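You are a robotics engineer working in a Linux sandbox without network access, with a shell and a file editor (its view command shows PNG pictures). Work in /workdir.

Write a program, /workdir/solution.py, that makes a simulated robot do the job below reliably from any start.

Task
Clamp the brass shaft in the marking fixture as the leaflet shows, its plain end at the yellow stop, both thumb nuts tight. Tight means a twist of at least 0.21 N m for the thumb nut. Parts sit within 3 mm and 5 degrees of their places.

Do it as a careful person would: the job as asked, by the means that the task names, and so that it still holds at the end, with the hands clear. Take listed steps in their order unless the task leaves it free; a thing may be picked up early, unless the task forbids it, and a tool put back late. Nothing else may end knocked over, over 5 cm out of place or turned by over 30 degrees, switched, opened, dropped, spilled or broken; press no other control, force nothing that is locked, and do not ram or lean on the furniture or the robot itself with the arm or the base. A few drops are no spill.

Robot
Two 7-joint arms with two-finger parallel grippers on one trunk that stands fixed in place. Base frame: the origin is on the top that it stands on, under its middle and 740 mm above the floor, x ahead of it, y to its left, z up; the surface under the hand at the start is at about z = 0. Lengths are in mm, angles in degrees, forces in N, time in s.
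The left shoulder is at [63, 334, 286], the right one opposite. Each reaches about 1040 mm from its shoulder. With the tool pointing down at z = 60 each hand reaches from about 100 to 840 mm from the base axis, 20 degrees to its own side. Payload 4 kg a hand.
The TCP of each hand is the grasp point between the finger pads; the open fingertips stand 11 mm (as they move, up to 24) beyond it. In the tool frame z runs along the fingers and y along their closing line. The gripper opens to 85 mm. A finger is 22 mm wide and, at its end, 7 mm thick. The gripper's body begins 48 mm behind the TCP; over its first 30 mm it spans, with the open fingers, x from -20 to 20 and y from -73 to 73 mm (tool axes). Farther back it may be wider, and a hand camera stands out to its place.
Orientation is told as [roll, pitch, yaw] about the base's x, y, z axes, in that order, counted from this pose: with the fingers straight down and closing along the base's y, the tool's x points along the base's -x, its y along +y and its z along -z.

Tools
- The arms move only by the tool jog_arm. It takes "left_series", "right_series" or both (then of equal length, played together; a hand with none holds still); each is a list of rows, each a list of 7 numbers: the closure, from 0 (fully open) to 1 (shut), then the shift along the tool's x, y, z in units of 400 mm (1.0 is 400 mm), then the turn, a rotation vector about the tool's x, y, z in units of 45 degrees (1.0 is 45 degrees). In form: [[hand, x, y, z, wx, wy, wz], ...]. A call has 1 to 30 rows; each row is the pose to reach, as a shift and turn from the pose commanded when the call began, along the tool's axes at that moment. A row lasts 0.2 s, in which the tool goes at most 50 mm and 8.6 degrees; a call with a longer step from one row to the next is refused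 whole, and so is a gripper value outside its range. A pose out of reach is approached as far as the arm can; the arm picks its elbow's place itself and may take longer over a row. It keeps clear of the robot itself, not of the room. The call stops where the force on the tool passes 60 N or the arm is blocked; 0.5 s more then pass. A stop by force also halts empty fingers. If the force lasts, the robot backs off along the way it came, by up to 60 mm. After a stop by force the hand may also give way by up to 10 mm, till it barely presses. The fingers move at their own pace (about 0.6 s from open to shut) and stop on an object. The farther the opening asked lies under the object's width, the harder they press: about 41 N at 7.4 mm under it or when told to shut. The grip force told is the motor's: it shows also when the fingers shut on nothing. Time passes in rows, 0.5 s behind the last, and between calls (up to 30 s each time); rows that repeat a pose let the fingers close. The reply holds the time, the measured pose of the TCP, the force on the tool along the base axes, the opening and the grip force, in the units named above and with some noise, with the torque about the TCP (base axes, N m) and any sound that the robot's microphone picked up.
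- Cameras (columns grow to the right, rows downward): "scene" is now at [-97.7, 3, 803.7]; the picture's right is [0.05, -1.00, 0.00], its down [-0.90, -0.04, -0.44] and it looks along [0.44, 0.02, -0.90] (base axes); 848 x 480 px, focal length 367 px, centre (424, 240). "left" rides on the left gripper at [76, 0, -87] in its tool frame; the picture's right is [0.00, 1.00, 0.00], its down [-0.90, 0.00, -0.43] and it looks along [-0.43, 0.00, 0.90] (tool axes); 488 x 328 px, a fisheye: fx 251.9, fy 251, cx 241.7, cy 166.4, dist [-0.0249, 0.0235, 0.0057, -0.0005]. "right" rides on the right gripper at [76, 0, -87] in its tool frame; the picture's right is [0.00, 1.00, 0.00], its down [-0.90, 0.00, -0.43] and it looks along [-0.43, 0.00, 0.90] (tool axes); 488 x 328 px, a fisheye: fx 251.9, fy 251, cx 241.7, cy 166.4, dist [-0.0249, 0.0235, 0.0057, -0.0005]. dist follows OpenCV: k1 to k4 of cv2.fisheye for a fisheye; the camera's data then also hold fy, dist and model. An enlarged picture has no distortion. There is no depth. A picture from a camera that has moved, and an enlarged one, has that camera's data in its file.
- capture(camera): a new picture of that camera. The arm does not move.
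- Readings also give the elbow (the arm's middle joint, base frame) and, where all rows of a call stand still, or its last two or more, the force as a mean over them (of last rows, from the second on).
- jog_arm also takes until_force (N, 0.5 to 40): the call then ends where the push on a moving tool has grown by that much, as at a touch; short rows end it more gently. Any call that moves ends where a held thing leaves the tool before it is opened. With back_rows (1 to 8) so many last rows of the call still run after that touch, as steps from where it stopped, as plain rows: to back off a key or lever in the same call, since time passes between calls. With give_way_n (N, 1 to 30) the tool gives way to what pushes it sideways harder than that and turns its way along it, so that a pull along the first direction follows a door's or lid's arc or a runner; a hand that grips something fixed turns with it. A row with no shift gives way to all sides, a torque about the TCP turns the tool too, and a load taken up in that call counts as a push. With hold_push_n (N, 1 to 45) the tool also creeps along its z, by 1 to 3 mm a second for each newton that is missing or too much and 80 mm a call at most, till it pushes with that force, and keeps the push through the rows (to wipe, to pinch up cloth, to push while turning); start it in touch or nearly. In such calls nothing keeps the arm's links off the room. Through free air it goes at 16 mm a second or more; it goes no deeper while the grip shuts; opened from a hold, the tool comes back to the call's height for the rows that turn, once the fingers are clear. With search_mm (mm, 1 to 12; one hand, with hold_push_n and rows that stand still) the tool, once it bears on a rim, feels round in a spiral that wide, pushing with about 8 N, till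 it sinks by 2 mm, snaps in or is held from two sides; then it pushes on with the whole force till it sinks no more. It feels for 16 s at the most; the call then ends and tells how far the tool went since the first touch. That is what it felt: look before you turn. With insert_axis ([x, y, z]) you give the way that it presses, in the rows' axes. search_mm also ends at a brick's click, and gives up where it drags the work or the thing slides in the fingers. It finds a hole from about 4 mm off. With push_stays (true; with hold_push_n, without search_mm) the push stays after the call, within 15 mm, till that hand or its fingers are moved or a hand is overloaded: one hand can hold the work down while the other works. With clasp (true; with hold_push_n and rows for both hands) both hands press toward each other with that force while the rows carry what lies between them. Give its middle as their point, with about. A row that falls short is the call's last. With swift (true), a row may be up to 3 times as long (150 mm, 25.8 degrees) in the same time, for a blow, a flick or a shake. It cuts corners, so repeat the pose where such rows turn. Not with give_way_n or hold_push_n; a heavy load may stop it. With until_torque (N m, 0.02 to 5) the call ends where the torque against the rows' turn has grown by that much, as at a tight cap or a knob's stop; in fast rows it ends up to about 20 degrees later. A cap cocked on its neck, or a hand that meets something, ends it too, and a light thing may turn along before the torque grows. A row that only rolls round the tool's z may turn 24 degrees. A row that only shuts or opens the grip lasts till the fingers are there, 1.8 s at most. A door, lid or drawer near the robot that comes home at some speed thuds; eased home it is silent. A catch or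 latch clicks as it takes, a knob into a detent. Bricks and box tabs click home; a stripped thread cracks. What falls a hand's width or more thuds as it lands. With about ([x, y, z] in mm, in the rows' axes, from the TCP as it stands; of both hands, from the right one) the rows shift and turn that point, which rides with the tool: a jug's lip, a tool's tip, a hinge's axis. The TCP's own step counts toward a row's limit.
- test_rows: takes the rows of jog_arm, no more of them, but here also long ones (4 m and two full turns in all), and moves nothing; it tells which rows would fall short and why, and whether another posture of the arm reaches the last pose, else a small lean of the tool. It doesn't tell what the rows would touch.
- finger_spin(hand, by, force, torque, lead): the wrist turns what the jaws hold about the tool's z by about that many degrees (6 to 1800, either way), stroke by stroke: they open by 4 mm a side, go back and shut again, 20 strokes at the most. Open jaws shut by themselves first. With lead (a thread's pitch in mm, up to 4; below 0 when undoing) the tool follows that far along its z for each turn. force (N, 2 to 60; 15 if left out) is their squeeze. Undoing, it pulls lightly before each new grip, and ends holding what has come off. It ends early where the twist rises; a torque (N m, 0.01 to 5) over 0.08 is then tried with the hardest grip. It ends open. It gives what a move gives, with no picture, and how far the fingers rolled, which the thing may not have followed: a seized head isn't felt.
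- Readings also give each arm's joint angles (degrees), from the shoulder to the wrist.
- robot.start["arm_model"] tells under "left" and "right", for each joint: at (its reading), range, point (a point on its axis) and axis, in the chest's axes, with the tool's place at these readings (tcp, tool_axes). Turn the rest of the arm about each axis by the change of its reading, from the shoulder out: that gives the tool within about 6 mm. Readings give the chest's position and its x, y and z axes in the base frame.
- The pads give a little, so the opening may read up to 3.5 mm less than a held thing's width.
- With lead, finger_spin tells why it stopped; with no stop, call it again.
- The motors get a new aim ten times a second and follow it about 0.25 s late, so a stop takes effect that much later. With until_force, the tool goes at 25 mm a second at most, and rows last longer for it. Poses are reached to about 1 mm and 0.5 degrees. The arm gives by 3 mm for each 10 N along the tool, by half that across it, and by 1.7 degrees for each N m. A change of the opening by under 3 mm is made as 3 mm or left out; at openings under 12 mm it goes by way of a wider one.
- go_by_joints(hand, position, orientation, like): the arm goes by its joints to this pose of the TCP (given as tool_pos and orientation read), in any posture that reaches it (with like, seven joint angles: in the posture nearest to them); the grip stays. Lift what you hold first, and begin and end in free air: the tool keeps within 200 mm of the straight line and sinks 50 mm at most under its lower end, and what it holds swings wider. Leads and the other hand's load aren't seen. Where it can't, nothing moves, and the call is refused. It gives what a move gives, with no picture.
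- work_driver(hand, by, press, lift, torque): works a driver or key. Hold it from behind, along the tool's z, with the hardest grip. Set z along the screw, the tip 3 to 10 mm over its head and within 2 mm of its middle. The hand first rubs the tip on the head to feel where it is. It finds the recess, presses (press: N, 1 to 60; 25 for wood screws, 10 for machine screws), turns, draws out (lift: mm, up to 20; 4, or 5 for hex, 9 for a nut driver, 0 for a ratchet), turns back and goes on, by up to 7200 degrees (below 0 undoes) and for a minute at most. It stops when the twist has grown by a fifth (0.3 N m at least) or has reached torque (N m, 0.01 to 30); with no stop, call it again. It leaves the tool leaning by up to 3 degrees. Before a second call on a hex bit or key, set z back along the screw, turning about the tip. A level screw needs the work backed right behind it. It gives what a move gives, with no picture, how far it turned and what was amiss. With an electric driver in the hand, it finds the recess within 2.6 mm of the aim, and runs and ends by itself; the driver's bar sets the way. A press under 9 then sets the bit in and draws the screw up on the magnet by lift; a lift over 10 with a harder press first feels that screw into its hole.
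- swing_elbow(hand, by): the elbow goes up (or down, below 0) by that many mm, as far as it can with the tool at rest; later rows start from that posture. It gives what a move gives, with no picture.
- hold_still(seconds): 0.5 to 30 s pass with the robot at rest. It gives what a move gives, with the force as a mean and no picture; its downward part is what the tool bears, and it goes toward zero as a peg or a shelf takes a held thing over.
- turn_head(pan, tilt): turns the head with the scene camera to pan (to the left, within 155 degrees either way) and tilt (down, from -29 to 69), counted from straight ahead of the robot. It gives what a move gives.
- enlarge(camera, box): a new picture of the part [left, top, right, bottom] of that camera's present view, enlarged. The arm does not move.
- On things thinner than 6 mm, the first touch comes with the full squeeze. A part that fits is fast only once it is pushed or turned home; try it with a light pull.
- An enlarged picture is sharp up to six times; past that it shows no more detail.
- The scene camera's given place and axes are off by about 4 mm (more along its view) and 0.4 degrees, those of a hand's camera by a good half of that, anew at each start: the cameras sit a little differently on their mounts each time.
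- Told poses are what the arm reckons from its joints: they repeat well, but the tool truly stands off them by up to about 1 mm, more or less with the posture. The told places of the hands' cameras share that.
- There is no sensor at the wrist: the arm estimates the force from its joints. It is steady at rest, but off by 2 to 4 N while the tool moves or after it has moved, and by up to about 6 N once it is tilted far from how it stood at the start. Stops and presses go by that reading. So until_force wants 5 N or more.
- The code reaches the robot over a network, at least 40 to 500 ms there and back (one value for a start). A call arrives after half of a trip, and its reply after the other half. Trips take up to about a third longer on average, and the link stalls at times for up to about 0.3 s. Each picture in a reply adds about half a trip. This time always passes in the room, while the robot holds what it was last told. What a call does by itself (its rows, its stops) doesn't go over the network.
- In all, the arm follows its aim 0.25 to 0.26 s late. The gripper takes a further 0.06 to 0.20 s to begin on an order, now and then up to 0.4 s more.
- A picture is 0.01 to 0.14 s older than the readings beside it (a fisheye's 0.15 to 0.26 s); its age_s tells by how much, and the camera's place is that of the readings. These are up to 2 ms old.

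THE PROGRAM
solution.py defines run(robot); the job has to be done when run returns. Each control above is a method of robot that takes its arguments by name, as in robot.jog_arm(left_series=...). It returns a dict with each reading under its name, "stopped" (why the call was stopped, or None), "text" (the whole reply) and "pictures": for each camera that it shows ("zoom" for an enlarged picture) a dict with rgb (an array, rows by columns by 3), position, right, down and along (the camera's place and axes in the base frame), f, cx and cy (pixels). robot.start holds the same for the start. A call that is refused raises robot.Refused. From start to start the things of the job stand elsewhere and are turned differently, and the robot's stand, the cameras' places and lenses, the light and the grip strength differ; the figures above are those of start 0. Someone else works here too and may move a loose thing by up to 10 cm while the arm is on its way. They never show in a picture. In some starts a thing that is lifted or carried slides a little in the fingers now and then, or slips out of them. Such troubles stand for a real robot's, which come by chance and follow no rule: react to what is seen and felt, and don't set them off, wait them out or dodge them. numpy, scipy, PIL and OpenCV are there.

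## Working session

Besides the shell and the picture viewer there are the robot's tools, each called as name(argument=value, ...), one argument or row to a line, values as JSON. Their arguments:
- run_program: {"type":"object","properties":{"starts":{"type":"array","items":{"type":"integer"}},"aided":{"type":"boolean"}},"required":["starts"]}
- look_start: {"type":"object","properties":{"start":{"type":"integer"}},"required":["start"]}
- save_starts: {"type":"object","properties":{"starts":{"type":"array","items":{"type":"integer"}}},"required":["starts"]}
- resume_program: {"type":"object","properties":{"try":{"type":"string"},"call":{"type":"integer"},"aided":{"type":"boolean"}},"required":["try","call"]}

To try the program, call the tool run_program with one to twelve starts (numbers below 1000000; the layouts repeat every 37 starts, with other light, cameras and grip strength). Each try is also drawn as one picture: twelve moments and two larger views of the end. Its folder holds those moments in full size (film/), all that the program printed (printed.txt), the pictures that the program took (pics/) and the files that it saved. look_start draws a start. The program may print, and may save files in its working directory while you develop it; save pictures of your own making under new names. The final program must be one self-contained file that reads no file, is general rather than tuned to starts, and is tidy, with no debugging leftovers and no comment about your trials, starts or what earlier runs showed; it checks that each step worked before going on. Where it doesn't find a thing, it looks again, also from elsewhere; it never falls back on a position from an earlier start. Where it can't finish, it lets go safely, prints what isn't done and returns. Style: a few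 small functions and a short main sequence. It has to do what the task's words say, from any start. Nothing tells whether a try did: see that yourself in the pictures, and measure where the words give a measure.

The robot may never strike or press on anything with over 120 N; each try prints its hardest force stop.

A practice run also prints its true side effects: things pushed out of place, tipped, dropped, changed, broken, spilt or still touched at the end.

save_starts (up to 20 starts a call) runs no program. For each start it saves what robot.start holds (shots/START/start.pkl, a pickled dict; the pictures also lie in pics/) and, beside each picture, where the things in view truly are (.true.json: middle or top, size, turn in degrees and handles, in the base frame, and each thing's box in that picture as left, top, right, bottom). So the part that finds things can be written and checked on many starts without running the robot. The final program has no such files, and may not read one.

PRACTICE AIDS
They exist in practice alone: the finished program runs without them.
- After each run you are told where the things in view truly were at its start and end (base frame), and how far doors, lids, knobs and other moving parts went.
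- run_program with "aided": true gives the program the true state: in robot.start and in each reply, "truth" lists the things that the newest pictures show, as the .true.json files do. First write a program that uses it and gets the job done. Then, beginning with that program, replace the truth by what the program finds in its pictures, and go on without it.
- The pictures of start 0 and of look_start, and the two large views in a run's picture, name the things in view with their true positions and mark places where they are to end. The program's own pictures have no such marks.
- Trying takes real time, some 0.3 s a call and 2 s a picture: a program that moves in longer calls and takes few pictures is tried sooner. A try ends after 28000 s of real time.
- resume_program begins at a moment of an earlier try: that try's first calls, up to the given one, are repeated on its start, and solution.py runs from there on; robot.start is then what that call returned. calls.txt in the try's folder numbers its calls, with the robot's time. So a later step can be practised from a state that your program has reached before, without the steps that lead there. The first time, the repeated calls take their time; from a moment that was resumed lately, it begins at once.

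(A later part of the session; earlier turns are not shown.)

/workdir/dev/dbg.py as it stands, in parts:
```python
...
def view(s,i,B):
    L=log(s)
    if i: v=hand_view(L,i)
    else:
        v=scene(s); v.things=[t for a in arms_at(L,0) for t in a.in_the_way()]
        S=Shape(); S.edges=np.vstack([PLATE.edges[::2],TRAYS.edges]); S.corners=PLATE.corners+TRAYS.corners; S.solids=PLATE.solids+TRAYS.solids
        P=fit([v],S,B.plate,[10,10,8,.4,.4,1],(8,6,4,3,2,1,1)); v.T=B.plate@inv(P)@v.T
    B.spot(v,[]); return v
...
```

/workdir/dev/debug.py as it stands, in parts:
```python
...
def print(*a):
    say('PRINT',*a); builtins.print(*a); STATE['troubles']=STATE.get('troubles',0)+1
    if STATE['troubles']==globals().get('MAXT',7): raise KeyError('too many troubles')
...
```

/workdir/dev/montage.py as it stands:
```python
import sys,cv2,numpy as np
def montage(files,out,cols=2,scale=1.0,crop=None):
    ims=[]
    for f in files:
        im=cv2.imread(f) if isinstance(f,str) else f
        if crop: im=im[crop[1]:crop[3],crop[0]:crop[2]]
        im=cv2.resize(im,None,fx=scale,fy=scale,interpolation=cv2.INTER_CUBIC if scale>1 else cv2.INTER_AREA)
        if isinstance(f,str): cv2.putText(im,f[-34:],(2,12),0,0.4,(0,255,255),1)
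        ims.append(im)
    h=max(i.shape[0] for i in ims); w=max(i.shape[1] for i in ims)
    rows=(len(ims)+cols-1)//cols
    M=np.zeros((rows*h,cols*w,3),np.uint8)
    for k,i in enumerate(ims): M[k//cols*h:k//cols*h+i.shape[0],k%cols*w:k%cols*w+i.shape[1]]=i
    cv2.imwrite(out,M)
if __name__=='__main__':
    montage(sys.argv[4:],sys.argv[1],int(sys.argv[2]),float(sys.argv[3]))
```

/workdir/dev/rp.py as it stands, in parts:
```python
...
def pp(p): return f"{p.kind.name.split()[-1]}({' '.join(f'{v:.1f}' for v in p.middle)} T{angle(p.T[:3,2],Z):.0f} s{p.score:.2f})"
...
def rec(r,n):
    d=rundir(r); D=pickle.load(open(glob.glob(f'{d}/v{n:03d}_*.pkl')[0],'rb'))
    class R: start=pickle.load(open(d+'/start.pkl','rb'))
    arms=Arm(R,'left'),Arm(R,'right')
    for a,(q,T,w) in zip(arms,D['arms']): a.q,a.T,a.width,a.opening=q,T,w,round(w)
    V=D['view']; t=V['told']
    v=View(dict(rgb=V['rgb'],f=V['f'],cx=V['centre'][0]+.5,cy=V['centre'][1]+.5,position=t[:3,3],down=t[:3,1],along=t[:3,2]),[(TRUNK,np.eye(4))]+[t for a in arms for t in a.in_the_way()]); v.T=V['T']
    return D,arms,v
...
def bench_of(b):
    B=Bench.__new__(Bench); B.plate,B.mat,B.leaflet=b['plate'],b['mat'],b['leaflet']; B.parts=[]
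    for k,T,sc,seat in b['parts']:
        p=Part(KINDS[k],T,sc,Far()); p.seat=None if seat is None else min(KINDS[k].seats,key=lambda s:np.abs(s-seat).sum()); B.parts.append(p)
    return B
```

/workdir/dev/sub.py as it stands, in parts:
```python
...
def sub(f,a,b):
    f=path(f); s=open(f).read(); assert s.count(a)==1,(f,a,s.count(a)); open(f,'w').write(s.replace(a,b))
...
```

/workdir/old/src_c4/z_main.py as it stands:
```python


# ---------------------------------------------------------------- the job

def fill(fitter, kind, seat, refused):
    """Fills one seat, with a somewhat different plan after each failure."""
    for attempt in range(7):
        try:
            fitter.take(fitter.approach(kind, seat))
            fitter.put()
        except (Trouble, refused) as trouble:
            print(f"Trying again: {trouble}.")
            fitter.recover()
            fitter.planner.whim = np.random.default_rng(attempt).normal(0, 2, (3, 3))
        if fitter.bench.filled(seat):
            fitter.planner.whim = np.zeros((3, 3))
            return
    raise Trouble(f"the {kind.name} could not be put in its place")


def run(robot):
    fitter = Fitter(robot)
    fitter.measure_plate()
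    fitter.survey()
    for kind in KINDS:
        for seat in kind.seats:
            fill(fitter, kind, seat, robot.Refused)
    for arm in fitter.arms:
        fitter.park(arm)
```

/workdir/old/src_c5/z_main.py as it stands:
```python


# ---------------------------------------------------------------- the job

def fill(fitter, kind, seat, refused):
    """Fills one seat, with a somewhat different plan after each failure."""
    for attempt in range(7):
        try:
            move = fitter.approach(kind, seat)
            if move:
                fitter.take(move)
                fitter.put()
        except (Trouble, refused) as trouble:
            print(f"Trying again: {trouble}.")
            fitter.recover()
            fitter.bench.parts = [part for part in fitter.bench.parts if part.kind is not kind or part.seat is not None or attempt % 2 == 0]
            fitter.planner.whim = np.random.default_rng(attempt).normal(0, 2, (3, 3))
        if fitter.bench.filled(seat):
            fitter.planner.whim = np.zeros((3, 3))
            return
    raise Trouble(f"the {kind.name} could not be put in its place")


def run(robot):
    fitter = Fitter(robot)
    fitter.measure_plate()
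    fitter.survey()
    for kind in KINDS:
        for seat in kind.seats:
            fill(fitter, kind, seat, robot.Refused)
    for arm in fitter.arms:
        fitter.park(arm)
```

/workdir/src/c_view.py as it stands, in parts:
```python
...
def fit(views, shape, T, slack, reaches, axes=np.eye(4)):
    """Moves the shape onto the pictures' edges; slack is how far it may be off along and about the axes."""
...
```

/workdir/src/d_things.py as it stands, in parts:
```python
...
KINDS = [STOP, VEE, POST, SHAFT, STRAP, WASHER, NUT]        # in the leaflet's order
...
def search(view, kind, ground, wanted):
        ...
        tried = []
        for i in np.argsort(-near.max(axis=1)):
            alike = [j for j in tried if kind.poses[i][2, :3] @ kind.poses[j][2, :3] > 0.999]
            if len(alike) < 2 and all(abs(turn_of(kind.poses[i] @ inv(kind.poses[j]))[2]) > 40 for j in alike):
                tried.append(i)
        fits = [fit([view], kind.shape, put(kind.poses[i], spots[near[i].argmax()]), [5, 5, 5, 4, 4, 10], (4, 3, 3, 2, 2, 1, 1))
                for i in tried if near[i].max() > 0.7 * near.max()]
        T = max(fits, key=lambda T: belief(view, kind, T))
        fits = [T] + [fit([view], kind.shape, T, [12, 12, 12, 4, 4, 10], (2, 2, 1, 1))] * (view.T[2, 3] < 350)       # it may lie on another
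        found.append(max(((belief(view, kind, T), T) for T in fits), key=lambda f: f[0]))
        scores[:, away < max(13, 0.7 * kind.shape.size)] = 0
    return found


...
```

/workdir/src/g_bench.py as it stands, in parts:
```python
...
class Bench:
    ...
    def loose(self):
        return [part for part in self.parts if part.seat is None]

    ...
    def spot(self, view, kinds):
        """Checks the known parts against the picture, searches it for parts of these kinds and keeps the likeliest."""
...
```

```bash
cd /workdir; cat src/j_work.py src/z_main.py; cat dev/debug.py dev/rp.py dev/r1.py dev/plan1.py dev/par.sh dev/lg dev/res dev/build.sh
```

```text
# ---------------------------------------------------------------- taking and putting


class Fitter(Scout):
    """Takes the parts and puts them in their places."""

    def approach(self, kind, seat):
        """Plans and looks by turns, from ever closer, until the hand is just over the part; gives the move."""
        views = []
        for i in range(12):
            if kind in self.bench.lacking() and not (i and any(part.kind is kind for part in self.bench.loose())):
                self.survey(kind)
            if self.bench.filled(seat):
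                return None
            move = self.planner.next_move(kind, seat)
            arm, part, tool = move.arm, move.part, move.start @ move.grasp
            over = dist(arm.T[:2, 3], tool[:2, 3]) < 25 and part.view in views[-2:]      # a stud may hide it in the last look
            if i and not over and stride(arm.T, raised(tool, HIGH)) < 0.3:
                part.score -= 0.1
                break
            arm.set_opening(self.planner.opening(move, move.start))
            if over and stride(arm.T, raised(tool, LOW)) < 0.3 + turns(arm.T, tool) / 7.5 < 1.6:
                return move
            self.travel(arm, raised(tool, LOW if over else HIGH))
            views.append(self.inspect(arm, part.middle, *((part.kind.shape.size + 20, [part.kind]) if over else (120, KINDS))))
        raise Trouble(f"the {kind.name} could not be made out")

    def take(self, move):
        arm, tool, name = move.arm, move.start @ move.grasp, move.part.kind.name
        arm.settle(raised(tool, LOW))
        arm.lower(tool[2, 3] + 6, 5)
        if arm.T[2, 3] < tool[2, 3] + 8:
            arm.lower(tool[2, 3] - 5 * (move.part.kind is WASHER))      # a washer is so thin that the tips must feel for the ground
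        if arm.T[2, 3] > tool[2, 3] + 3:
            raise Trouble(f"the fingers met something on their way to the {name}")
        if move.part.kind is NUT and dist(move.start[:2, 3], move.goal[:2, 3]) < 3 and move.seat is not None:       # on its stud already
            return self.tighten(move)
        arm.set_opening(move.width - 8)
        if not self.grips(move):
            arm.set_opening(self.planner.opening(move, move.start))
            raise Trouble(f"the fingers did not close squarely on the {name}")
        self.held = move._replace(grasp=move.grasp @ pose(apply(inv(tool), arm.T[:3, 3]) * [1, 0, 1]))      # the fingers centre it
        self.origin = arm.T
        arm.lift(LOW)
        self.check_hold()

    @staticmethod
    def grips(move):
        return -4.5 < move.arm.width - move.width < 2

    def check_hold(self):
        """Measures how the part sits in the fingers, and the plate if it is below; then plans the rest of the move again."""
        move = self.held
        arm, part, kind = move.arm, move.part, move.part.kind
        part.T = arm.T @ inv(move.grasp)
        view = self.look(arm, part.middle - 12 * Z, kind.shape.size + 35)
        view.things = view.robot + self.bench.fixed()
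        kept, turned = (best_fit(view, kind.shape, part.T, [(0, -3, 3), (0, -1.5, 1.5), sinks, [0], tips, [0]], [2, 1, 3, 0.4, slack, 0.6],
                                 (2.5, 2, 1, 0.5), arm.T) for sinks, tips, slack in (((0, -3, 3), [0], 0.15), ((0, 5), (0, -9, 9), 5)))
        part.T = turned if agreement(view, kind.shape, turned) > agreement(view, kind.shape, kept) + 0.08 else kept
        if agreement(view, kind.shape, part.T) < 0.35 or not self.grips(move):
            raise Trouble(f"the {kind.name} is not in the fingers as it was taken")
        if dist(part.middle[:2], self.bench.plate[:2, 3]) < 100:
            self.bench.follow_plate(view)
        self.held = move = move._replace(grasp=inv(part.T) @ arm.T)
        if move.seat is not None:
            self.held = self.planner.to_seat(part, move.seat, held=move) or self.planner.aside(part, move)
        if not self.held:
            self.held = move
            raise Trouble(f"the {kind.name} has shifted too far in the fingers")

    def put(self):
        """Brings the held part over its seat, looking as it nears, and lets it in; one that has no seat is set down."""
        for _ in range(7):
            move = self.held
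            if move.seat is None:
                return self.set_down()
            arm, over = move.arm, raised(move.goal @ move.grasp, move.part.kind.entry + 4)
            if stride(arm.T, over) > 0.09 and (dist(arm.T[:3, 3], over[:3, 3]) > 3 or turns(arm.T, over) > 3):
                self.travel(arm, raised(over, 30 * (dist(arm.T[:2, 3], over[:2, 3]) > 10)))
            else:
                arm.settle(over)
                if self.insert(move):
                    return self.tighten(move) if move.part.kind is NUT else self.release(move)
                arm.go(line(arm.T, over, 10))
            self.check_hold()
        raise Trouble(f"the {move.part.kind.name} did not go down to its place")

    def insert(self, move):
        """Lowers the part into its seat; gives whether it got there."""
        arm, kind, height = move.arm, move.part.kind, (move.goal @ move.grasp)[2, 3]
        if kind is NUT:
            if arm.lower(height + 5) > 7:
                arm.feel()
            return arm.T[2, 3] - height < kind.entry - 2
        if kind is SHAFT and arm.lower(height + 7) < 2:
            way = self.bench.plate[:3, :3] @ kind.offset
            if arm.touch(-2.2 * way, 1) < 1:
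                return False
            arm.go([pose(0.8 * unit(way)) @ arm.T])
        if arm.lower(height - 2) > 6 and kind is not SHAFT:
            arm.feel()
        return arm.T[2, 3] - height < 4

    def tighten(self, move):
        """Runs the nut down its stud until it is tight; one that binds on the way is backed off and started again."""
        arm, height = move.arm, (move.goal @ move.grasp)[2, 3]
        for _ in range(8):
            stopped, left = arm.spin(1800), arm.T[2, 3] - height
            if left < 4.5 and "torque" in stopped:
                move.part.seat = move.seat
            if left < (4.5 if stopped else -3):
                break
            if stopped:
                arm.spin(-720)
        self.release(move)

    def set_down(self):
        move = self.held
        tool = move.goal @ move.grasp
        self.travel(move.arm, raised(tool, 30))
        self.check_hold()
        move = self.held
        tool = move.goal @ move.grasp
        self.travel(move.arm, raised(tool, 15))
        move.arm.lower(tool[2, 3] - 3)
        self.release(move)

    def release(self, move):
        """Lets go and looks at the part."""
        arm, part = move.arm, move.part
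        arm.set_opening(self.planner.opening(move, move.goal))
        self.held, part.T = None, move.goal if move.seat is None else self.bench.plate @ move.seat
        arm.lift(70)
        part.score = 0
        self.inspect(arm, part.middle, part.kind.shape.size + 35, [part.kind])

    def recover(self):
        """After a failed step: lifts the hands clear, sets down what is held and forgets where it is."""
        move = self.held
        for arm in self.arms:
            arm.rest()
            arm.jog(line(arm.T, raised(arm.T, max(0, 150 - arm.T[2, 3])), 15))
        if move and move.arm.width > move.arm.opening + 2:
            aside = self.planner.aside(move.part, move)
            for tool in (aside.goal @ aside.grasp, self.origin) if aside else (self.origin,):
                with contextlib.suppress(Trouble):
                    self.travel(move.arm, raised(tool, LOW))
                    break
            move.arm.lower(10, 4)
            move.arm.set_opening(min(85, move.width + 16))
            move.arm.jog(line(move.arm.T, raised(move.arm.T, HIGH), 15))
        self.held, self.bench.parts = None, [part for part in self.bench.parts if not move or part is not move.part]


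# ---------------------------------------------------------------- the job

def fill(fitter, kind, seat):
    """Fills one seat, with a somewhat different plan after each failure."""
    for attempt in range(14):
        try:
            move = fitter.approach(kind, seat)
            if move:
                fitter.take(move)
            if fitter.held:
                fitter.put()
            fitter.planner.whim = np.zeros((3, 3))
        except (Trouble, fitter.robot.Refused) as trouble:
            print(f"Trying again: {trouble}.")
            fitter.recover()
            fitter.bench.parts = [part for part in fitter.bench.parts if part.kind is not kind or part.seat is not None or attempt % 2 == 0]
            fitter.planner.whim = np.random.default_rng(attempt).normal(0, 2, (3, 3))
        if fitter.bench.filled(seat):
            return
    raise Trouble(f"the {kind.name} could not be put in its place")


def run(robot):
    fitter, to_do = Fitter(robot), [(kind, seat) for kind in KINDS for seat in kind.seats]
    try:
        fitter.get_ready()
        while to_do:
            fill(fitter, *to_do[0])
            to_do.pop(0)
        print("The shaft is clamped and both thumb nuts are tight.")
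    except (Trouble, robot.Refused) as trouble:
        print(f"Stopped, as {trouble}. Not fitted: {', '.join(kind.name for kind, _ in to_do)}.")
    for arm in fitter.arms if fitter.planner else ():
        with contextlib.suppress(Trouble, robot.Refused):
            fitter.park(arm)
# ---- development wrapper (not part of the final program)
import pickle, time, traceback, builtins, os
np.set_printoptions(suppress=True, linewidth=200, precision=1)
LOG=open('log.txt','a'); STATE={'n':0,'t0':time.time(),'clock':0,'calls':0}; VIEWS=[]
def say(*a):
    LOG.write(f"[{STATE['clock']:.0f}s c{STATE['calls']}] "+' '.join(str(x) for x in a)+'\n'); LOG.flush()
def p6(T): return '('+' '.join(f'{v:.1f}' for v in T[:3,3])+' | '+' '.join(f'{v:.1f}' for v in turn_of(T))+')'
def pp(p): return f"{p.kind.name.split()[-1]}({' '.join(f'{v:.1f}' for v in p.middle)} T{angle(p.T[:3,2],Z):.0f} s{p.score:.2f})"
def draw(view,items,name):
    im=np.ascontiguousarray((view.rgb[:,:,::-1]*255).astype(np.uint8)); keep=view.things
    for sh,T in items:
        view.things=view.robot+[t for t in keep if t[0] is not sh]
        _,u,_,w=view.expect(sh,T)
        for p,ww in list(zip(u,w))[::2]: cv2.circle(im,tuple(np.round(p*8).astype(int)),6,(255,0,255) if ww==w.max() else (255,255,0),-1,cv2.LINE_AA,3)
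    view.things=keep; STATE['n']+=1; name=f"v{STATE['n']:03d}_{name}"; cv2.putText(im,name,(3,14),0,.5,(0,255,255),1); cv2.imwrite(name+'.jpg',im,[1,90]); return name
def wrap(cls,name,before=None,after=None):
    f=getattr(cls,name)
    def g(self,*a,**k):
        b=before(self,*a,**k) if before else None
        r=f(self,*a,**k)
        if after: after(self,r,b,*a,**k)
        return r
    setattr(cls,name,g)
def dump_view(v): return dict(rgb=(v.rgb*255+.5).astype(np.uint8),f=v.f,centre=v.centre,told=v.told,T=v.T)
def dump_bench(B): return dict(plate=B.plate,mat=B.mat,leaflet=B.leaflet,parts=[(KINDS.index(p.kind),p.T,p.score,p.seat) for p in B.parts])
def record(name,view,**k):
    J=STATE['job']; pickle.dump(dict(view=dump_view(view),arms=[(a.q,a.T,a.width) for a in J.arms],truth=STATE.get('truth'),**k),open(name+'.pkl','wb'))
def after_spot(B,r,b,view,kinds):
    n=draw(view,[p.thing for p in B.parts],'spot'); record(n,view,before=b,after=dump_bench(B),kinds=[KINDS.index(k) for k in kinds])
    say(n,' '.join(pp(p) for p in B.parts if p.view is view),'lack',[k.name for k in B.lacking()])
wrap(Bench,'spot',lambda B,*a:dump_bench(B),after_spot)
def after_look(J,v,b,*a): STATE['view']=v
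wrap(Scout,'look',None,after_look)
wrap(Scout,'overview',lambda J:STATE.update(job=J))
wrap(Scout,'gauge',None,lambda J,r,b,arm:say('cal',arm.side,'mount',p6(arm.mount)))
wrap(Scout,'measure_plate',None,lambda J,r,b:say('plate',p6(J.bench.plate)))
def tr(p):
    T=[t for t in STATE.get('truth') or [] if p.kind.name.split()[-1] in t['name']]
    t=min(T,key=lambda t:dist(t['centre'],p.middle)) if T else None
    return f"TRUE{np.array(t['centre'])-p.middle}T{t['tilt']}" if t else ''
def pm(m): return f"{pp(m.part)} {'seat' if m.seat is not None else 'ASIDE'} {m.arm.side} w{m.width} c{m.cost:.1f} L{angle((m.start@m.grasp)[:3,2],-Z):.0f}/{angle((m.goal@m.grasp)[:3,2],-Z):.0f}"
wrap(Planner,'next_move',None,lambda P,m,b,*a:say('plan',pm(m),tr(m.part)))
_ch=Fitter.check_hold
def check_hold(J,*a):
    m=J.held; P0=J.bench.plate; before=dump_bench(J.bench)
    try: return _ch(J,*a)
    finally:
        v=STATE['view']; n=draw(v,[m.part.thing,(PLATE,J.bench.plate)],'hold'); record(n,v,before=before,grasp=m.grasp,kind=KINDS.index(m.part.kind),side=m.arm.side,T=m.part.T,width=m.width)
        mid=pose(apply(inv(m.grasp),m.part.kind.shape.middle)); v.things=v.robot+J.bench.fixed()
        say(n,'slip',p6(inv(mid)@inv(m.arm.T)@m.part.T@m.grasp@mid),f'a{agreement(v,m.part.kind.shape,m.part.T):.2f} w{m.arm.width}','plate',p6(inv(P0)@J.bench.plate),pm(J.held) if J.held else None,tr(m.part))
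Fitter.check_hold=check_hold
wrap(Arm,'touch',lambda A,*a:(0,A.T[:3,3],A.force),lambda A,r,b,s,*a,**k:say('touch',f'left {r:.1f}','moved',A.T[:3,3]-b[1],'dF',A.force-b[2]) if r>1 or a[0]<3 else 0)
wrap(Arm,'feel',lambda A:A.T[:3,3],lambda A,r,b:say('FEEL moved',A.T[:3,3]-b))
wrap(Arm,'settle',lambda A,g:STATE['calls'],lambda A,r,b,g:say('settle',STATE['calls']-b,(A.T-g)[:3,3],f'{turns(A.T,g):.1f}'))
wrap(Arm,'set_opening',lambda A,o:(A.opening,A.T[:3,3],A.force),lambda A,r,b,o:say('  grip',b[0],'->',o,'w',A.width,'moved',A.T[:3,3]-b[1],'dF',A.force-b[2]) if o<b[0] and b[0]<70 and A.width>o+2 else 0)
wrap(Fitter,'take',None,lambda J,r,b,m:say('took w',m.arm.width))
wrap(Fitter,'release',None,lambda J,r,b,m:say('confirm',pp(m.part),'SEATED' if m.part.seat is not None else 'loose',p6(inv(m.goal)@m.part.T) if m.part.seat is None else '',tr(m.part)))
class Spy:
    def __init__(s,robot):
        s.robot=robot; s.start=robot.start; s.Refused=robot.Refused; STATE['truth']=robot.start.get('truth')
        pickle.dump({k:v for k,v in robot.start.items() if k!='pictures'},open('start.pkl','wb'))
    def __getattr__(s,name):
        def call(**k):
            STATE['calls']+=1; r=getattr(s.robot,name)(**k); STATE['clock']=r.get('clock',STATE['clock'])
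            if r.get('truth'): STATE['truth']=r['truth']
            extra=[l for l in r['text'].splitlines() if not re.match(r'(clock|left_|right_|chest|head pan)',l)]
            extra=[l for l in extra if not re.search('joints allow|stops so far|^stopped',l)]
            if name in('finger_spin','go_by_joints') or 'search_mm' in k or r.get('stopped') and 'as much as was asked' not in r['stopped'] or 'sound' in r['text']: say(name,'stopped:',r.get('stopped'),'|',' '.join(extra)[:600],r.get('left_tool_pos'),r.get('right_tool_pos'))
            return r
        return call
import re
_run=run
def print(*a):
    say('PRINT',*a); builtins.print(*a); STATE['troubles']=STATE.get('troubles',0)+1
    if STATE['troubles']==globals().get('MAXT',7): raise KeyError('too many troubles')
class Far:
    T=pose([0,0,2000])
    def grain(s,p): return 1.0
_fill=fill
def fill(J,kind,seat,*a):
    if J.bench.filled(seat): return
    start={k:v for k,v in J.robot.start.items()}
    pickle.dump(dict(start=start,bench=dump_bench(J.bench),arms=[(a.mount,a.opening) for a in J.arms]),open(f"state_c{STATE['calls']}.pkl",'wb'))
    say('FILL',kind.name); _fill(J,kind,seat,*a)
def resumed(J,robot):
    S=pickle.load(open(RESUME,'rb')); now=robot.start; robot.start=S['start']; J.robot=robot; J.held=None; J.arms=Arm(robot,'left'),Arm(robot,'right'); STATE['job']=J
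    for a,(m,o) in zip(J.arms,S['arms']): a.mount,a.opening=m,o; a.note(now)
    B=J.bench=Bench.__new__(Bench); b=S['bench']; B.plate,B.mat,B.leaflet,B.parts=b['plate'],b['mat'],b['leaflet'],[]
    for k,T,sc,seat in b['parts']:
        p=Part(KINDS[k],T,sc,Far()); p.seat=None if seat is None else min(KINDS[k].seats,key=lambda s:np.abs(s-seat).sum()); B.parts.append(p)
    J.planner=Planner(B,J.arms); STATE['calls']=int(RESUME.split('_c')[-1][:-4]); pickle.dump({k:v for k,v in robot.start.items() if k!='pictures'},open('start.pkl','wb'))
    J.get_ready=lambda:0
RESUME=globals().get('RESUME')
if RESUME: Fitter.__init__=resumed
def run(robot):
    try: _run(Spy(robot))
    except Exception: say(traceback.format_exc()); builtins.print('CRASH',traceback.format_exc()[-300:])
    say('end real',round(time.time()-STATE['t0']))
"""replay helpers for recorded views"""
from lib import *
from montage import montage
def p6(T): return '('+' '.join(f'{v:.1f}' for v in T[:3,3])+' | '+' '.join(f'{v:.1f}' for v in turn_of(T))+')'
def pp(p): return f"{p.kind.name.split()[-1]}({' '.join(f'{v:.1f}' for v in p.middle)} T{angle(p.T[:3,2],Z):.0f} s{p.score:.2f})"
def rundir(r): return glob.glob(f'/workdir/runs/*{r}')[0] if isinstance(r,str) else glob.glob(f'/workdir/runs/{r:03d}_*')[0]
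def rec(r,n):
    d=rundir(r); D=pickle.load(open(glob.glob(f'{d}/v{n:03d}_*.pkl')[0],'rb'))
    class R: start=pickle.load(open(d+'/start.pkl','rb'))
    arms=Arm(R,'left'),Arm(R,'right')
    for a,(q,T,w) in zip(arms,D['arms']): a.q,a.T,a.width,a.opening=q,T,w,round(w)
    V=D['view']; t=V['told']
    v=View(dict(rgb=V['rgb'],f=V['f'],cx=V['centre'][0]+.5,cy=V['centre'][1]+.5,position=t[:3,3],down=t[:3,1],along=t[:3,2]),[(TRUNK,np.eye(4))]+[t for a in arms for t in a.in_the_way()]); v.T=V['T']
    return D,arms,v
class Far:
    T=pose([0,0,2000])
    def grain(s,p): return 1.0
def bench_of(b):
    B=Bench.__new__(Bench); B.plate,B.mat,B.leaflet=b['plate'],b['mat'],b['leaflet']; B.parts=[]
    for k,T,sc,seat in b['parts']:
        p=Part(KINDS[k],T,sc,Far()); p.seat=None if seat is None else min(KINDS[k].seats,key=lambda s:np.abs(s-seat).sum()); B.parts.append(p)
    return B
from rp import *
np.set_printoptions(precision=1)
def why(P,arm,goal,held=None):
    room,(pieces,pads)=P.room([held.part] if held else ()),hand(arm.opening,arm.opening)
    if held:
        load = apply(inv(held.grasp), held.part.kind.shape.pieces)
        pieces, pads = np.vstack([pieces, load]), np.r_[pads, np.zeros(len(load))]
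    ends = (arm.T, arm.q), (goal, arm.posture(goal)[0])
    a, b = (arm.polar(*end) for end in ends); print(a.round(),b.round(),arm.q,arm.posture(goal))
    def margin(*tools): return min(10, *(dist(T[:2, 3], end[:2, 3]) / 6 - 1 for T in tools for end in (arm.T, goal)))
    upright = [arm.polar(frame(T[:3, 3], T[:3, 1], -Z), q) for T, q in ends]
    for (n,vias), height in itertools.product(enumerate([[], upright] + [[[r, c[1], 0, 0, 0, c[5]] for c in (a, b)] for r in (340, 270)]),(0, 210, 330)):
        stops = [a, *(np.r_[c[:2], max(c[2], height, min(a[2], b[2])), c[3:]] for c in (a, *vias, b)), b]
        legs=[arm.arc(*two) for two in itertools.pairwise(stops)]
        path,across=sum(legs,[]),slice(len(legs[0])-1,1-len(legs[-1]) or None)
        g=[room.gaps(np.hstack([apply(A, pieces), apply(B, pieces)]) - 6 * Z, pads + margin(A, B))[0] for A, B in itertools.pairwise(path[across])]
        post=arm.track(arm.q,path); other=[o for o in P.arms if o is not arm][0]
        k=next((k for k in range(1,len(path)+1) if not arm.track(arm.q,path[:k])),None) if not post else None
        print(n,height,'gap',round(min(g),1),np.argmin(g),len(g),path[across][np.argmin(g)][:3,3].round(),'track',bool(post),(k,len(path),(arm.track(arm.q,path[:k-1]) or [0])[-1]) if k else '',post and [(i,round(gap_between(arm.limbs(q),other.parked)),round(room.gaps(arm.limbs(q)[7:15,None,:3],arm.limbs(q)[7:15,3]+2.5)[0])) for i,q in enumerate(post[across]) if not P.limbs_clear(arm,q,room,-5)][:4])
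def state(r,n):
    D,arms,v=rec(r,n); B=bench_of(D.get('after') or D['before']); return D,B,arms,Planner(B,arms)
from rp import *
RUNS={int(d.split('start')[1]):d for d in glob.glob('/workdir/runs/01[012]_*')}
def bench(s):
    B=Bench.__new__(Bench); B.plate,B.mat,B.leaflet,ps=pickle.load(open(f'/workdir/dev/benches/bench{s}.pkl','rb')); B.parts=[Part(KINDS[k],T,sc,Far()) for k,T,sc in ps]
    for p in B.parts:      # level and ground them
        p.T=p.kind.levelled(p.T,400); c=apply(p.T,p.kind.shape.pieces); g=(c[...,2]-B.ground(c)).min()
        if -7<g<5: p.T=raised(p.T,-g)
    return B
def arms_for(s):
    class R: start=pickle.load(open(RUNS[s]+'/log.pkl','rb'))['start']
    arms=Arm(R,'left'),Arm(R,'right')
    for a in arms: a.T=a.parking; a.q=a.posture(a.T)[0]
    return arms
def sim(s):
    B=bench(s); P=Planner(B,arms_for(s)); out=[]
    for kind in KINDS:
        for seat in kind.seats:
            for n in range(5):
                t0=time.time()
                try: m=P.next_move(kind,seat)
                except Trouble as e: out.append(f'!!{kind.name}'+''.join(pp(p) for p in B.loose() if p.kind is kind)); break
                lean=[angle((T@m.grasp)[:3,2],-Z) for T in (m.start,m.goal)]
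                if m.seat is None or m.cost>5 or max(lean)>20: out.append(f"{m.part.kind.name.split()[-1]}{'' if m.seat is not None else f'>T{angle(m.start[:3,2],Z):.0f}-{angle(m.goal[:3,2],Z):.0f}'}:{m.arm.side[0]}{m.width} c{m.cost:.1f} L{lean[0]:.0f}/{lean[1]:.0f}")
                m.part.T,m.part.seat=(m.goal if m.seat is None else B.plate@m.seat),m.seat
                if m.seat is not None: break
            else: out.append('!!LOOP')
    return out
if __name__=='__main__':
    for s in map(int,sys.argv[1:]): print(s,' | '.join(sim(s)),flush=True)
#!/bin/bash
# par.sh script args... : splits the args over two processes
cd /workdir/dev; s=$1; shift; a=(); b=(); i=0
for x in "$@"; do if ((i++ % 2)); then b+=($x); else a+=($x); fi; done
./py $s "${a[@]}" > /tmp/o1 2>&1 & ./py $s "${b[@]}" > /tmp/o2 2>&1; wait; cat /tmp/o1 /tmp/o2
#!/bin/bash
# lg run pattern-from count : a short view of a run's log
grep -v '^ ' /workdir/runs/$1/log.txt | sed -E 's/plate \(0.0 0.0 0.0 \| 0.0 0.0 0.0\) //; s/ lack \[\]//; s/^\[([0-9]+)s c([0-9]+)\]/c\2/; s/-0\.0/0/g; s/ 0\.0/ 0/g; s/  +/ /g' | grep -v ' settle ' | grep -A${3:-20} -m1 -E "$2" | cut -c1-${4:-200}
#!/bin/bash
# res rundir call [extra.py] : build for a resumed run
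echo "RESUME='/workdir/runs/$1/state_c$2.pkl'" > /tmp/resume.py; /workdir/dev/build.sh "src/z_main.py /tmp/resume.py dev/debug.py $3"
#!/bin/bash
cd /workdir; cat src/[a-y]_*.py $1 > solution.py; python3 -m py_compile solution.py && wc -l solution.py
```

```bash
cd /workdir; cat dev/sub.py dev/py dev/lib.py; dev/py - <<'E'
from sub import *
sub('d','''        fits = [T] + [fit([view], kind.shape, T, [12, 12, 12, 4, 4, 10], (2, 2, 1, 1))] * (view.T[2, 3] < 350)       # it may lie on another
''','''        fits = [T, fit([view], kind.shape, T, [12, 12, 12, 4, 4, 10], (2, 2, 1, 1))] if view.T[2, 3] < 350 else [T]      # it may lie on another
''')
E
grep -n '\] \* (' src/*.py
dev/py - <<'E'
from rp import *
import time
for n in (4,66,72,73):
    D,arms,v=rec('026_start21',n); B=bench_of(D['before']); t=time.time(); B.spot(v,KINDS)
    print(n,round(time.time()-t,1),' '.join(pp(p) for p in B.parts if p.view is v))
    print('   was',' '.join(pp(p) for p in bench_of(D['after']).loose()))
E
```

```text
import glob
def path(f):
    if f.startswith('/'): return f
    return '/workdir/'+f if '/' in f else glob.glob(f'/workdir/src/{f}_*.py')[0]
def sub(f,a,b):
    f=path(f); s=open(f).read(); assert s.count(a)==1,(f,a,s.count(a)); open(f,'w').write(s.replace(a,b))
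def between(f,a,b,new):
    """replace from the start of a up to (not including) b"""
    f=path(f); s=open(f).read(); assert s.count(a)==1,(f,a,s.count(a)); i=s.index(a); j=s.index(b,i+len(a)) if b else len(s); open(f,'w').write(s[:i]+new+s[j:])
#!/bin/bash
# runs a script (or stdin) with dev on the path
export OMP_NUM_THREADS=1 OPENBLAS_NUM_THREADS=1
PYTHONPATH=$PYTHONPATH:/workdir/dev exec python3 "$@"
import glob,json,pickle,sys,time
exec(''.join(open(f).read() for f in sorted(glob.glob('/workdir/src/[a-y]_*.py'))))
np.set_printoptions(suppress=True,linewidth=200)
def draw(view,items,scale=1):
    im=cv2.resize((view.rgb[:,:,::-1]*255).astype(np.uint8),None,fx=scale,fy=scale,interpolation=cv2.INTER_CUBIC)
    for sh,T in items:
        _,u,_,w=view.expect(sh,T)
        for p,ww in zip(u,w): cv2.circle(im,tuple(np.round(((p+.5)*scale-.5)*8).astype(int)),6,(255,0,255) if ww==w.max() else (255,255,0),-1,cv2.LINE_AA,3)
    return im
def load(f):
    d=json.load(open(f+'.json')); d['rgb']=cv2.imread(f+'.png')[:,:,::-1]; return d
src/c_view.py:135:        peaks = clear[:, 1:-1] * (slope[:, 1:-1] >= slope[:, :-2]) * (slope[:, 1:-1] > slope[:, 2:])
src/h_plan.py:150:               for T in [goal] + [part.T] * (held is None) if other.seat is None or T is not goal):
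4 8.5 nut(396.3 -210.0 25.5 T0 s0.87) strap(386.4 -236.2 8.6 T0 s0.78)
   was nut(347.1 -384.5 8.6 T180 s1.11) stop(360.3 39.3 26.3 T0 s0.97) washer(227.1 -312.7 9.6 T0 s0.97) strap(375.8 -130.5 8.6 T0 s0.92) post(73.8 79.7 27.8 T0 s0.87) block(436.4 191.8 21.3 T0 s0.87) block(41.6 128.3 21.3 T0 s0.86) post(161.2 193.0 9.9 T90 s0.86) strap(386.4 -236.2 8.6 T0 s0.80) shaft(376.1 -330.3 14.4 T90 s0.73) washer(197.7 -242.9 14.0 T26 s0.67) nut(393.1 -211.1 18.6 T0 s0.60)
66 7.4 strap(386.0 -235.9 6.7 T0 s0.92) nut(350.8 -385.2 12.7 T180 s0.89) shaft(376.6 -332.2 14.3 T90 s0.71) washer(228.9 -314.2 9.6 T0 s0.67) nut(392.2 -206.3 15.8 T0 s0.67)
   was nut(348.4 -386.1 8.6 T180 s0.97) strap(375.6 -133.9 8.1 T0 s0.94) strap(386.0 -235.9 6.7 T0 s0.92) washer(227.4 -311.3 9.8 T0 s0.84) nut(442.5 51.8 14.0 T90 s0.75) shaft(376.6 -332.2 14.3 T90 s0.71) washer(227.8 -400.6 14.7 T29 s0.62)
72 8.1 strap(376.7 -130.6 8.5 T0 s1.00) nut(349.5 -380.0 13.4 T180 s0.94) nut(395.4 -209.4 24.3 T0 s0.65) strap(386.3 -235.5 8.5 T0 s0.51)
   was nut(347.8 -385.2 8.6 T180 s1.01) strap(376.7 -130.6 8.5 T0 s1.00) nut(442.5 51.8 14.0 T90 s0.75) washer(228.8 -314.1 9.6 T0 s0.65) washer(227.8 -400.6 14.7 T29 s0.62) strap(386.3 -235.5 8.5 T0 s0.51)
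73 3.1 nut(395.6 -209.3 24.5 T0 s0.72) strap(386.4 -235.7 8.6 T0 s0.41)
   was nut(347.8 -385.2 8.6 T180 s1.01) strap(376.7 -130.6 8.5 T0 s1.00) nut(442.5 51.8 14.0 T90 s0.75) washer(228.8 -314.1 9.6 T0 s0.65) washer(227.8 -400.6 14.7 T29 s0.62) strap(386.4 -235.7 8.6 T0 s0.40)
```

```bash
cd /workdir; dev/py - <<'E'
from rp import *
import time
for n in (72,73):
    D,arms,v=rec('026_start21',n); B=bench_of(D['before']); t=time.time(); B.spot(v,KINDS); 
    D,arms,v=rec('026_start21',n); B.spot(v,KINDS)
    print(n,round(time.time()-t,1),' '.join(pp(p) for p in B.parts if p.view is v))
E
dev/par.sh plan1.py 0 1 2 4 5 7 9 11 13 14 15 16 20 21 23 24 25 26 27 29 30 33 34 35
```

```text
72 11.8 strap(376.7 -130.6 8.5 T0 s1.00) strap(386.3 -235.5 8.5 T0 s0.74) nut(395.8 -209.1 25.6 T0 s0.69)
73 6.3 nut(395.8 -209.2 24.8 T0 s0.75) strap(386.4 -235.7 8.6 T0 s0.63)
0 block:l40 c7.9 L15/15
2 block:l40 c8.1 L15/15 | nut>T0-0:l27 c3.9 L23/23
5 block:r40 c7.9 L15/15 | post:l18 c6.8 L52/38 | strap:r22 c5.0 L23/23 | nut>T0-0:r27 c3.7 L23/23 | nut>T0-0:l27 c4.0 L22/23
9 block:r40 c8.0 L15/15 | strap:l22 c5.4 L30/30 | washer:r22 c5.1 L15/15 | nut>T90-0:r27 c2.9 L54/38
13 block:l40 c8.0 L15/15 | shaft:r24 c5.8 L15/21 | washer:r22 c5.1 L15/15 | nut>T0-0:r27 c3.5 L23/23 | nut>T90-90:r27 c3.1 L7/8 | nut>T90-0:l27 c-0.6 L45/45
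15 block:l40 c8.3 L15/15 | nut>T0-0:l27 c3.7 L15/15
20 stop>T90-90:r40 c4.1 L0/0 | stop>T90-0:r40 c0.6 L45/45 | block:r40 c7.9 L15/15
23 stop>T90-90:r40 c3.5 L0/0 | stop:r40 c7.1 L53/38 | block:l40 c8.2 L15/15 | nut>T0-0:r27 c3.2 L15/15 | nut>T90-90:r27 c3.9 L0/0 | nut>T90-0:l27 c-0.7 L45/45
25 stop>T90-0:l40 c0.9 L30/60 | post>T0-0:l18 c3.2 L8/8 | block:r40 c8.1 L15/15 | strap:r22 c5.2 L30/30 | nut>T0-0:l27 c3.7 L15/15
27 stop>T90-90:r40 c5.0 L0/0 | stop:r40 c5.9 L45/45 | block:r40 c8.4 L15/15 | post:l18 c3.5 L30/30 | nut>T90-0:r27 c-0.3 L52/38
30 block:r40 c10.0 L38/38 | block:r20 c5.9 L30/30 | post:l18 c8.0 L45/45 | strap:l22 c5.3 L15/15
34 block:r40 c8.2 L15/15 | post:r18 c3.2 L23/23 | nut>T90-0:r27 c1.2 L53/38 | nut>T0-0:l27 c3.3 L15/15
1 block:r40 c8.2 L15/15 | strap>T0-0:r22 c8.0 L52/53 | nut>T28-0:r27 c1.7 L2/30 | nut>T0-0:r27 c3.6 L22/23
4 block:l40 c7.9 L15/15 | shaft:l24 c4.1 L22/23 | washer:r22 c5.2 L15/15 | nut>T0-0:r27 c3.5 L22/23 | nut>T0-0:r27 c4.1 L30/30
7 block:l40 c8.0 L15/15 | washer:r22 c5.1 L15/15
11 block:l40 c8.0 L15/15 | post:r18 c7.4 L52/38
14 block:l40 c8.1 L15/15 | shaft:r24 c5.9 L17/8 | strap>T0-0:l22 c7.3 L45/45 | washer:r22 c5.1 L15/15 | nut>T0-0:r27 c3.1 L15/15
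16 stop>T0-0:l20 c5.2 L37/38 | block:r40 c8.0 L15/15 | post>T90-90:l18 c3.2 L0/0 | post:l18 c6.9 L53/38 | strap:r22 c7.5 L30/30 | nut>T0-0:r27 c4.2 L30/30
21 block:l40 c8.2 L15/15 | post>T90-90:r18 c3.7 L0/0 | post:r18 c6.3 L45/45 | !!strapstrap(385.4 -236.4 7.5 T0 s0.76) | !!thumb nutnut(402.1 -213.8 7.5 T0 s0.69)
24 stop>T90-90:l40 c3.8 L0/0 | stop>T90-0:r40 c-0.0 L45/45 | block:r40 c7.9 L15/15 | washer:l22 c5.4 L15/15 | nut>T90-90:r27 c3.1 L22/23 | nut>T90-90:l27 c2.2 L8/8 | nut>T90-0:l27 c-0.7 L45/45 | nut>T0-0:l27 c3.7 L23/23 | nut>T0-0:r27 c4.2 L30/30
26 block:l40 c7.9 L15/15 | shaft:l24 c4.1 L22/23 | washer:r22 c5.3 L30/30 | nut>T23-0:r27 c2.4 L10/30 | nut>T0-0:r27 c4.0 L30/30
29 block:r40 c8.0 L15/15 | nut>T0-0:r27 c3.3 L15/15 | nut>T0-0:r27 c2.9 L15/15
33 stop>T90-90:r40 c3.8 L0/0 | stop:l40 c5.9 L45/45 | block:r40 c8.7 L15/15
35 block:r40 c8.1 L15/15 | block:l20 c6.3 L45/45 | post:r18 c4.5 L23/23 | nut>T0-0:l27 c4.5 L23/23
```

```bash
cd /workdir; sed -i "s/globals().get('MAXT',7)/globals().get('MAXT',10)/" dev/debug.py; dev/build.sh "src/z_main.py dev/debug.py"; rm -rf old/src_c7; cp -r src old/src_c7; df -h /workdir | tail -1; du -sh runs
```

```text
1656 solution.py
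/dev/vda        252G  6.1G   76G   8% /
4.3G	runs
```

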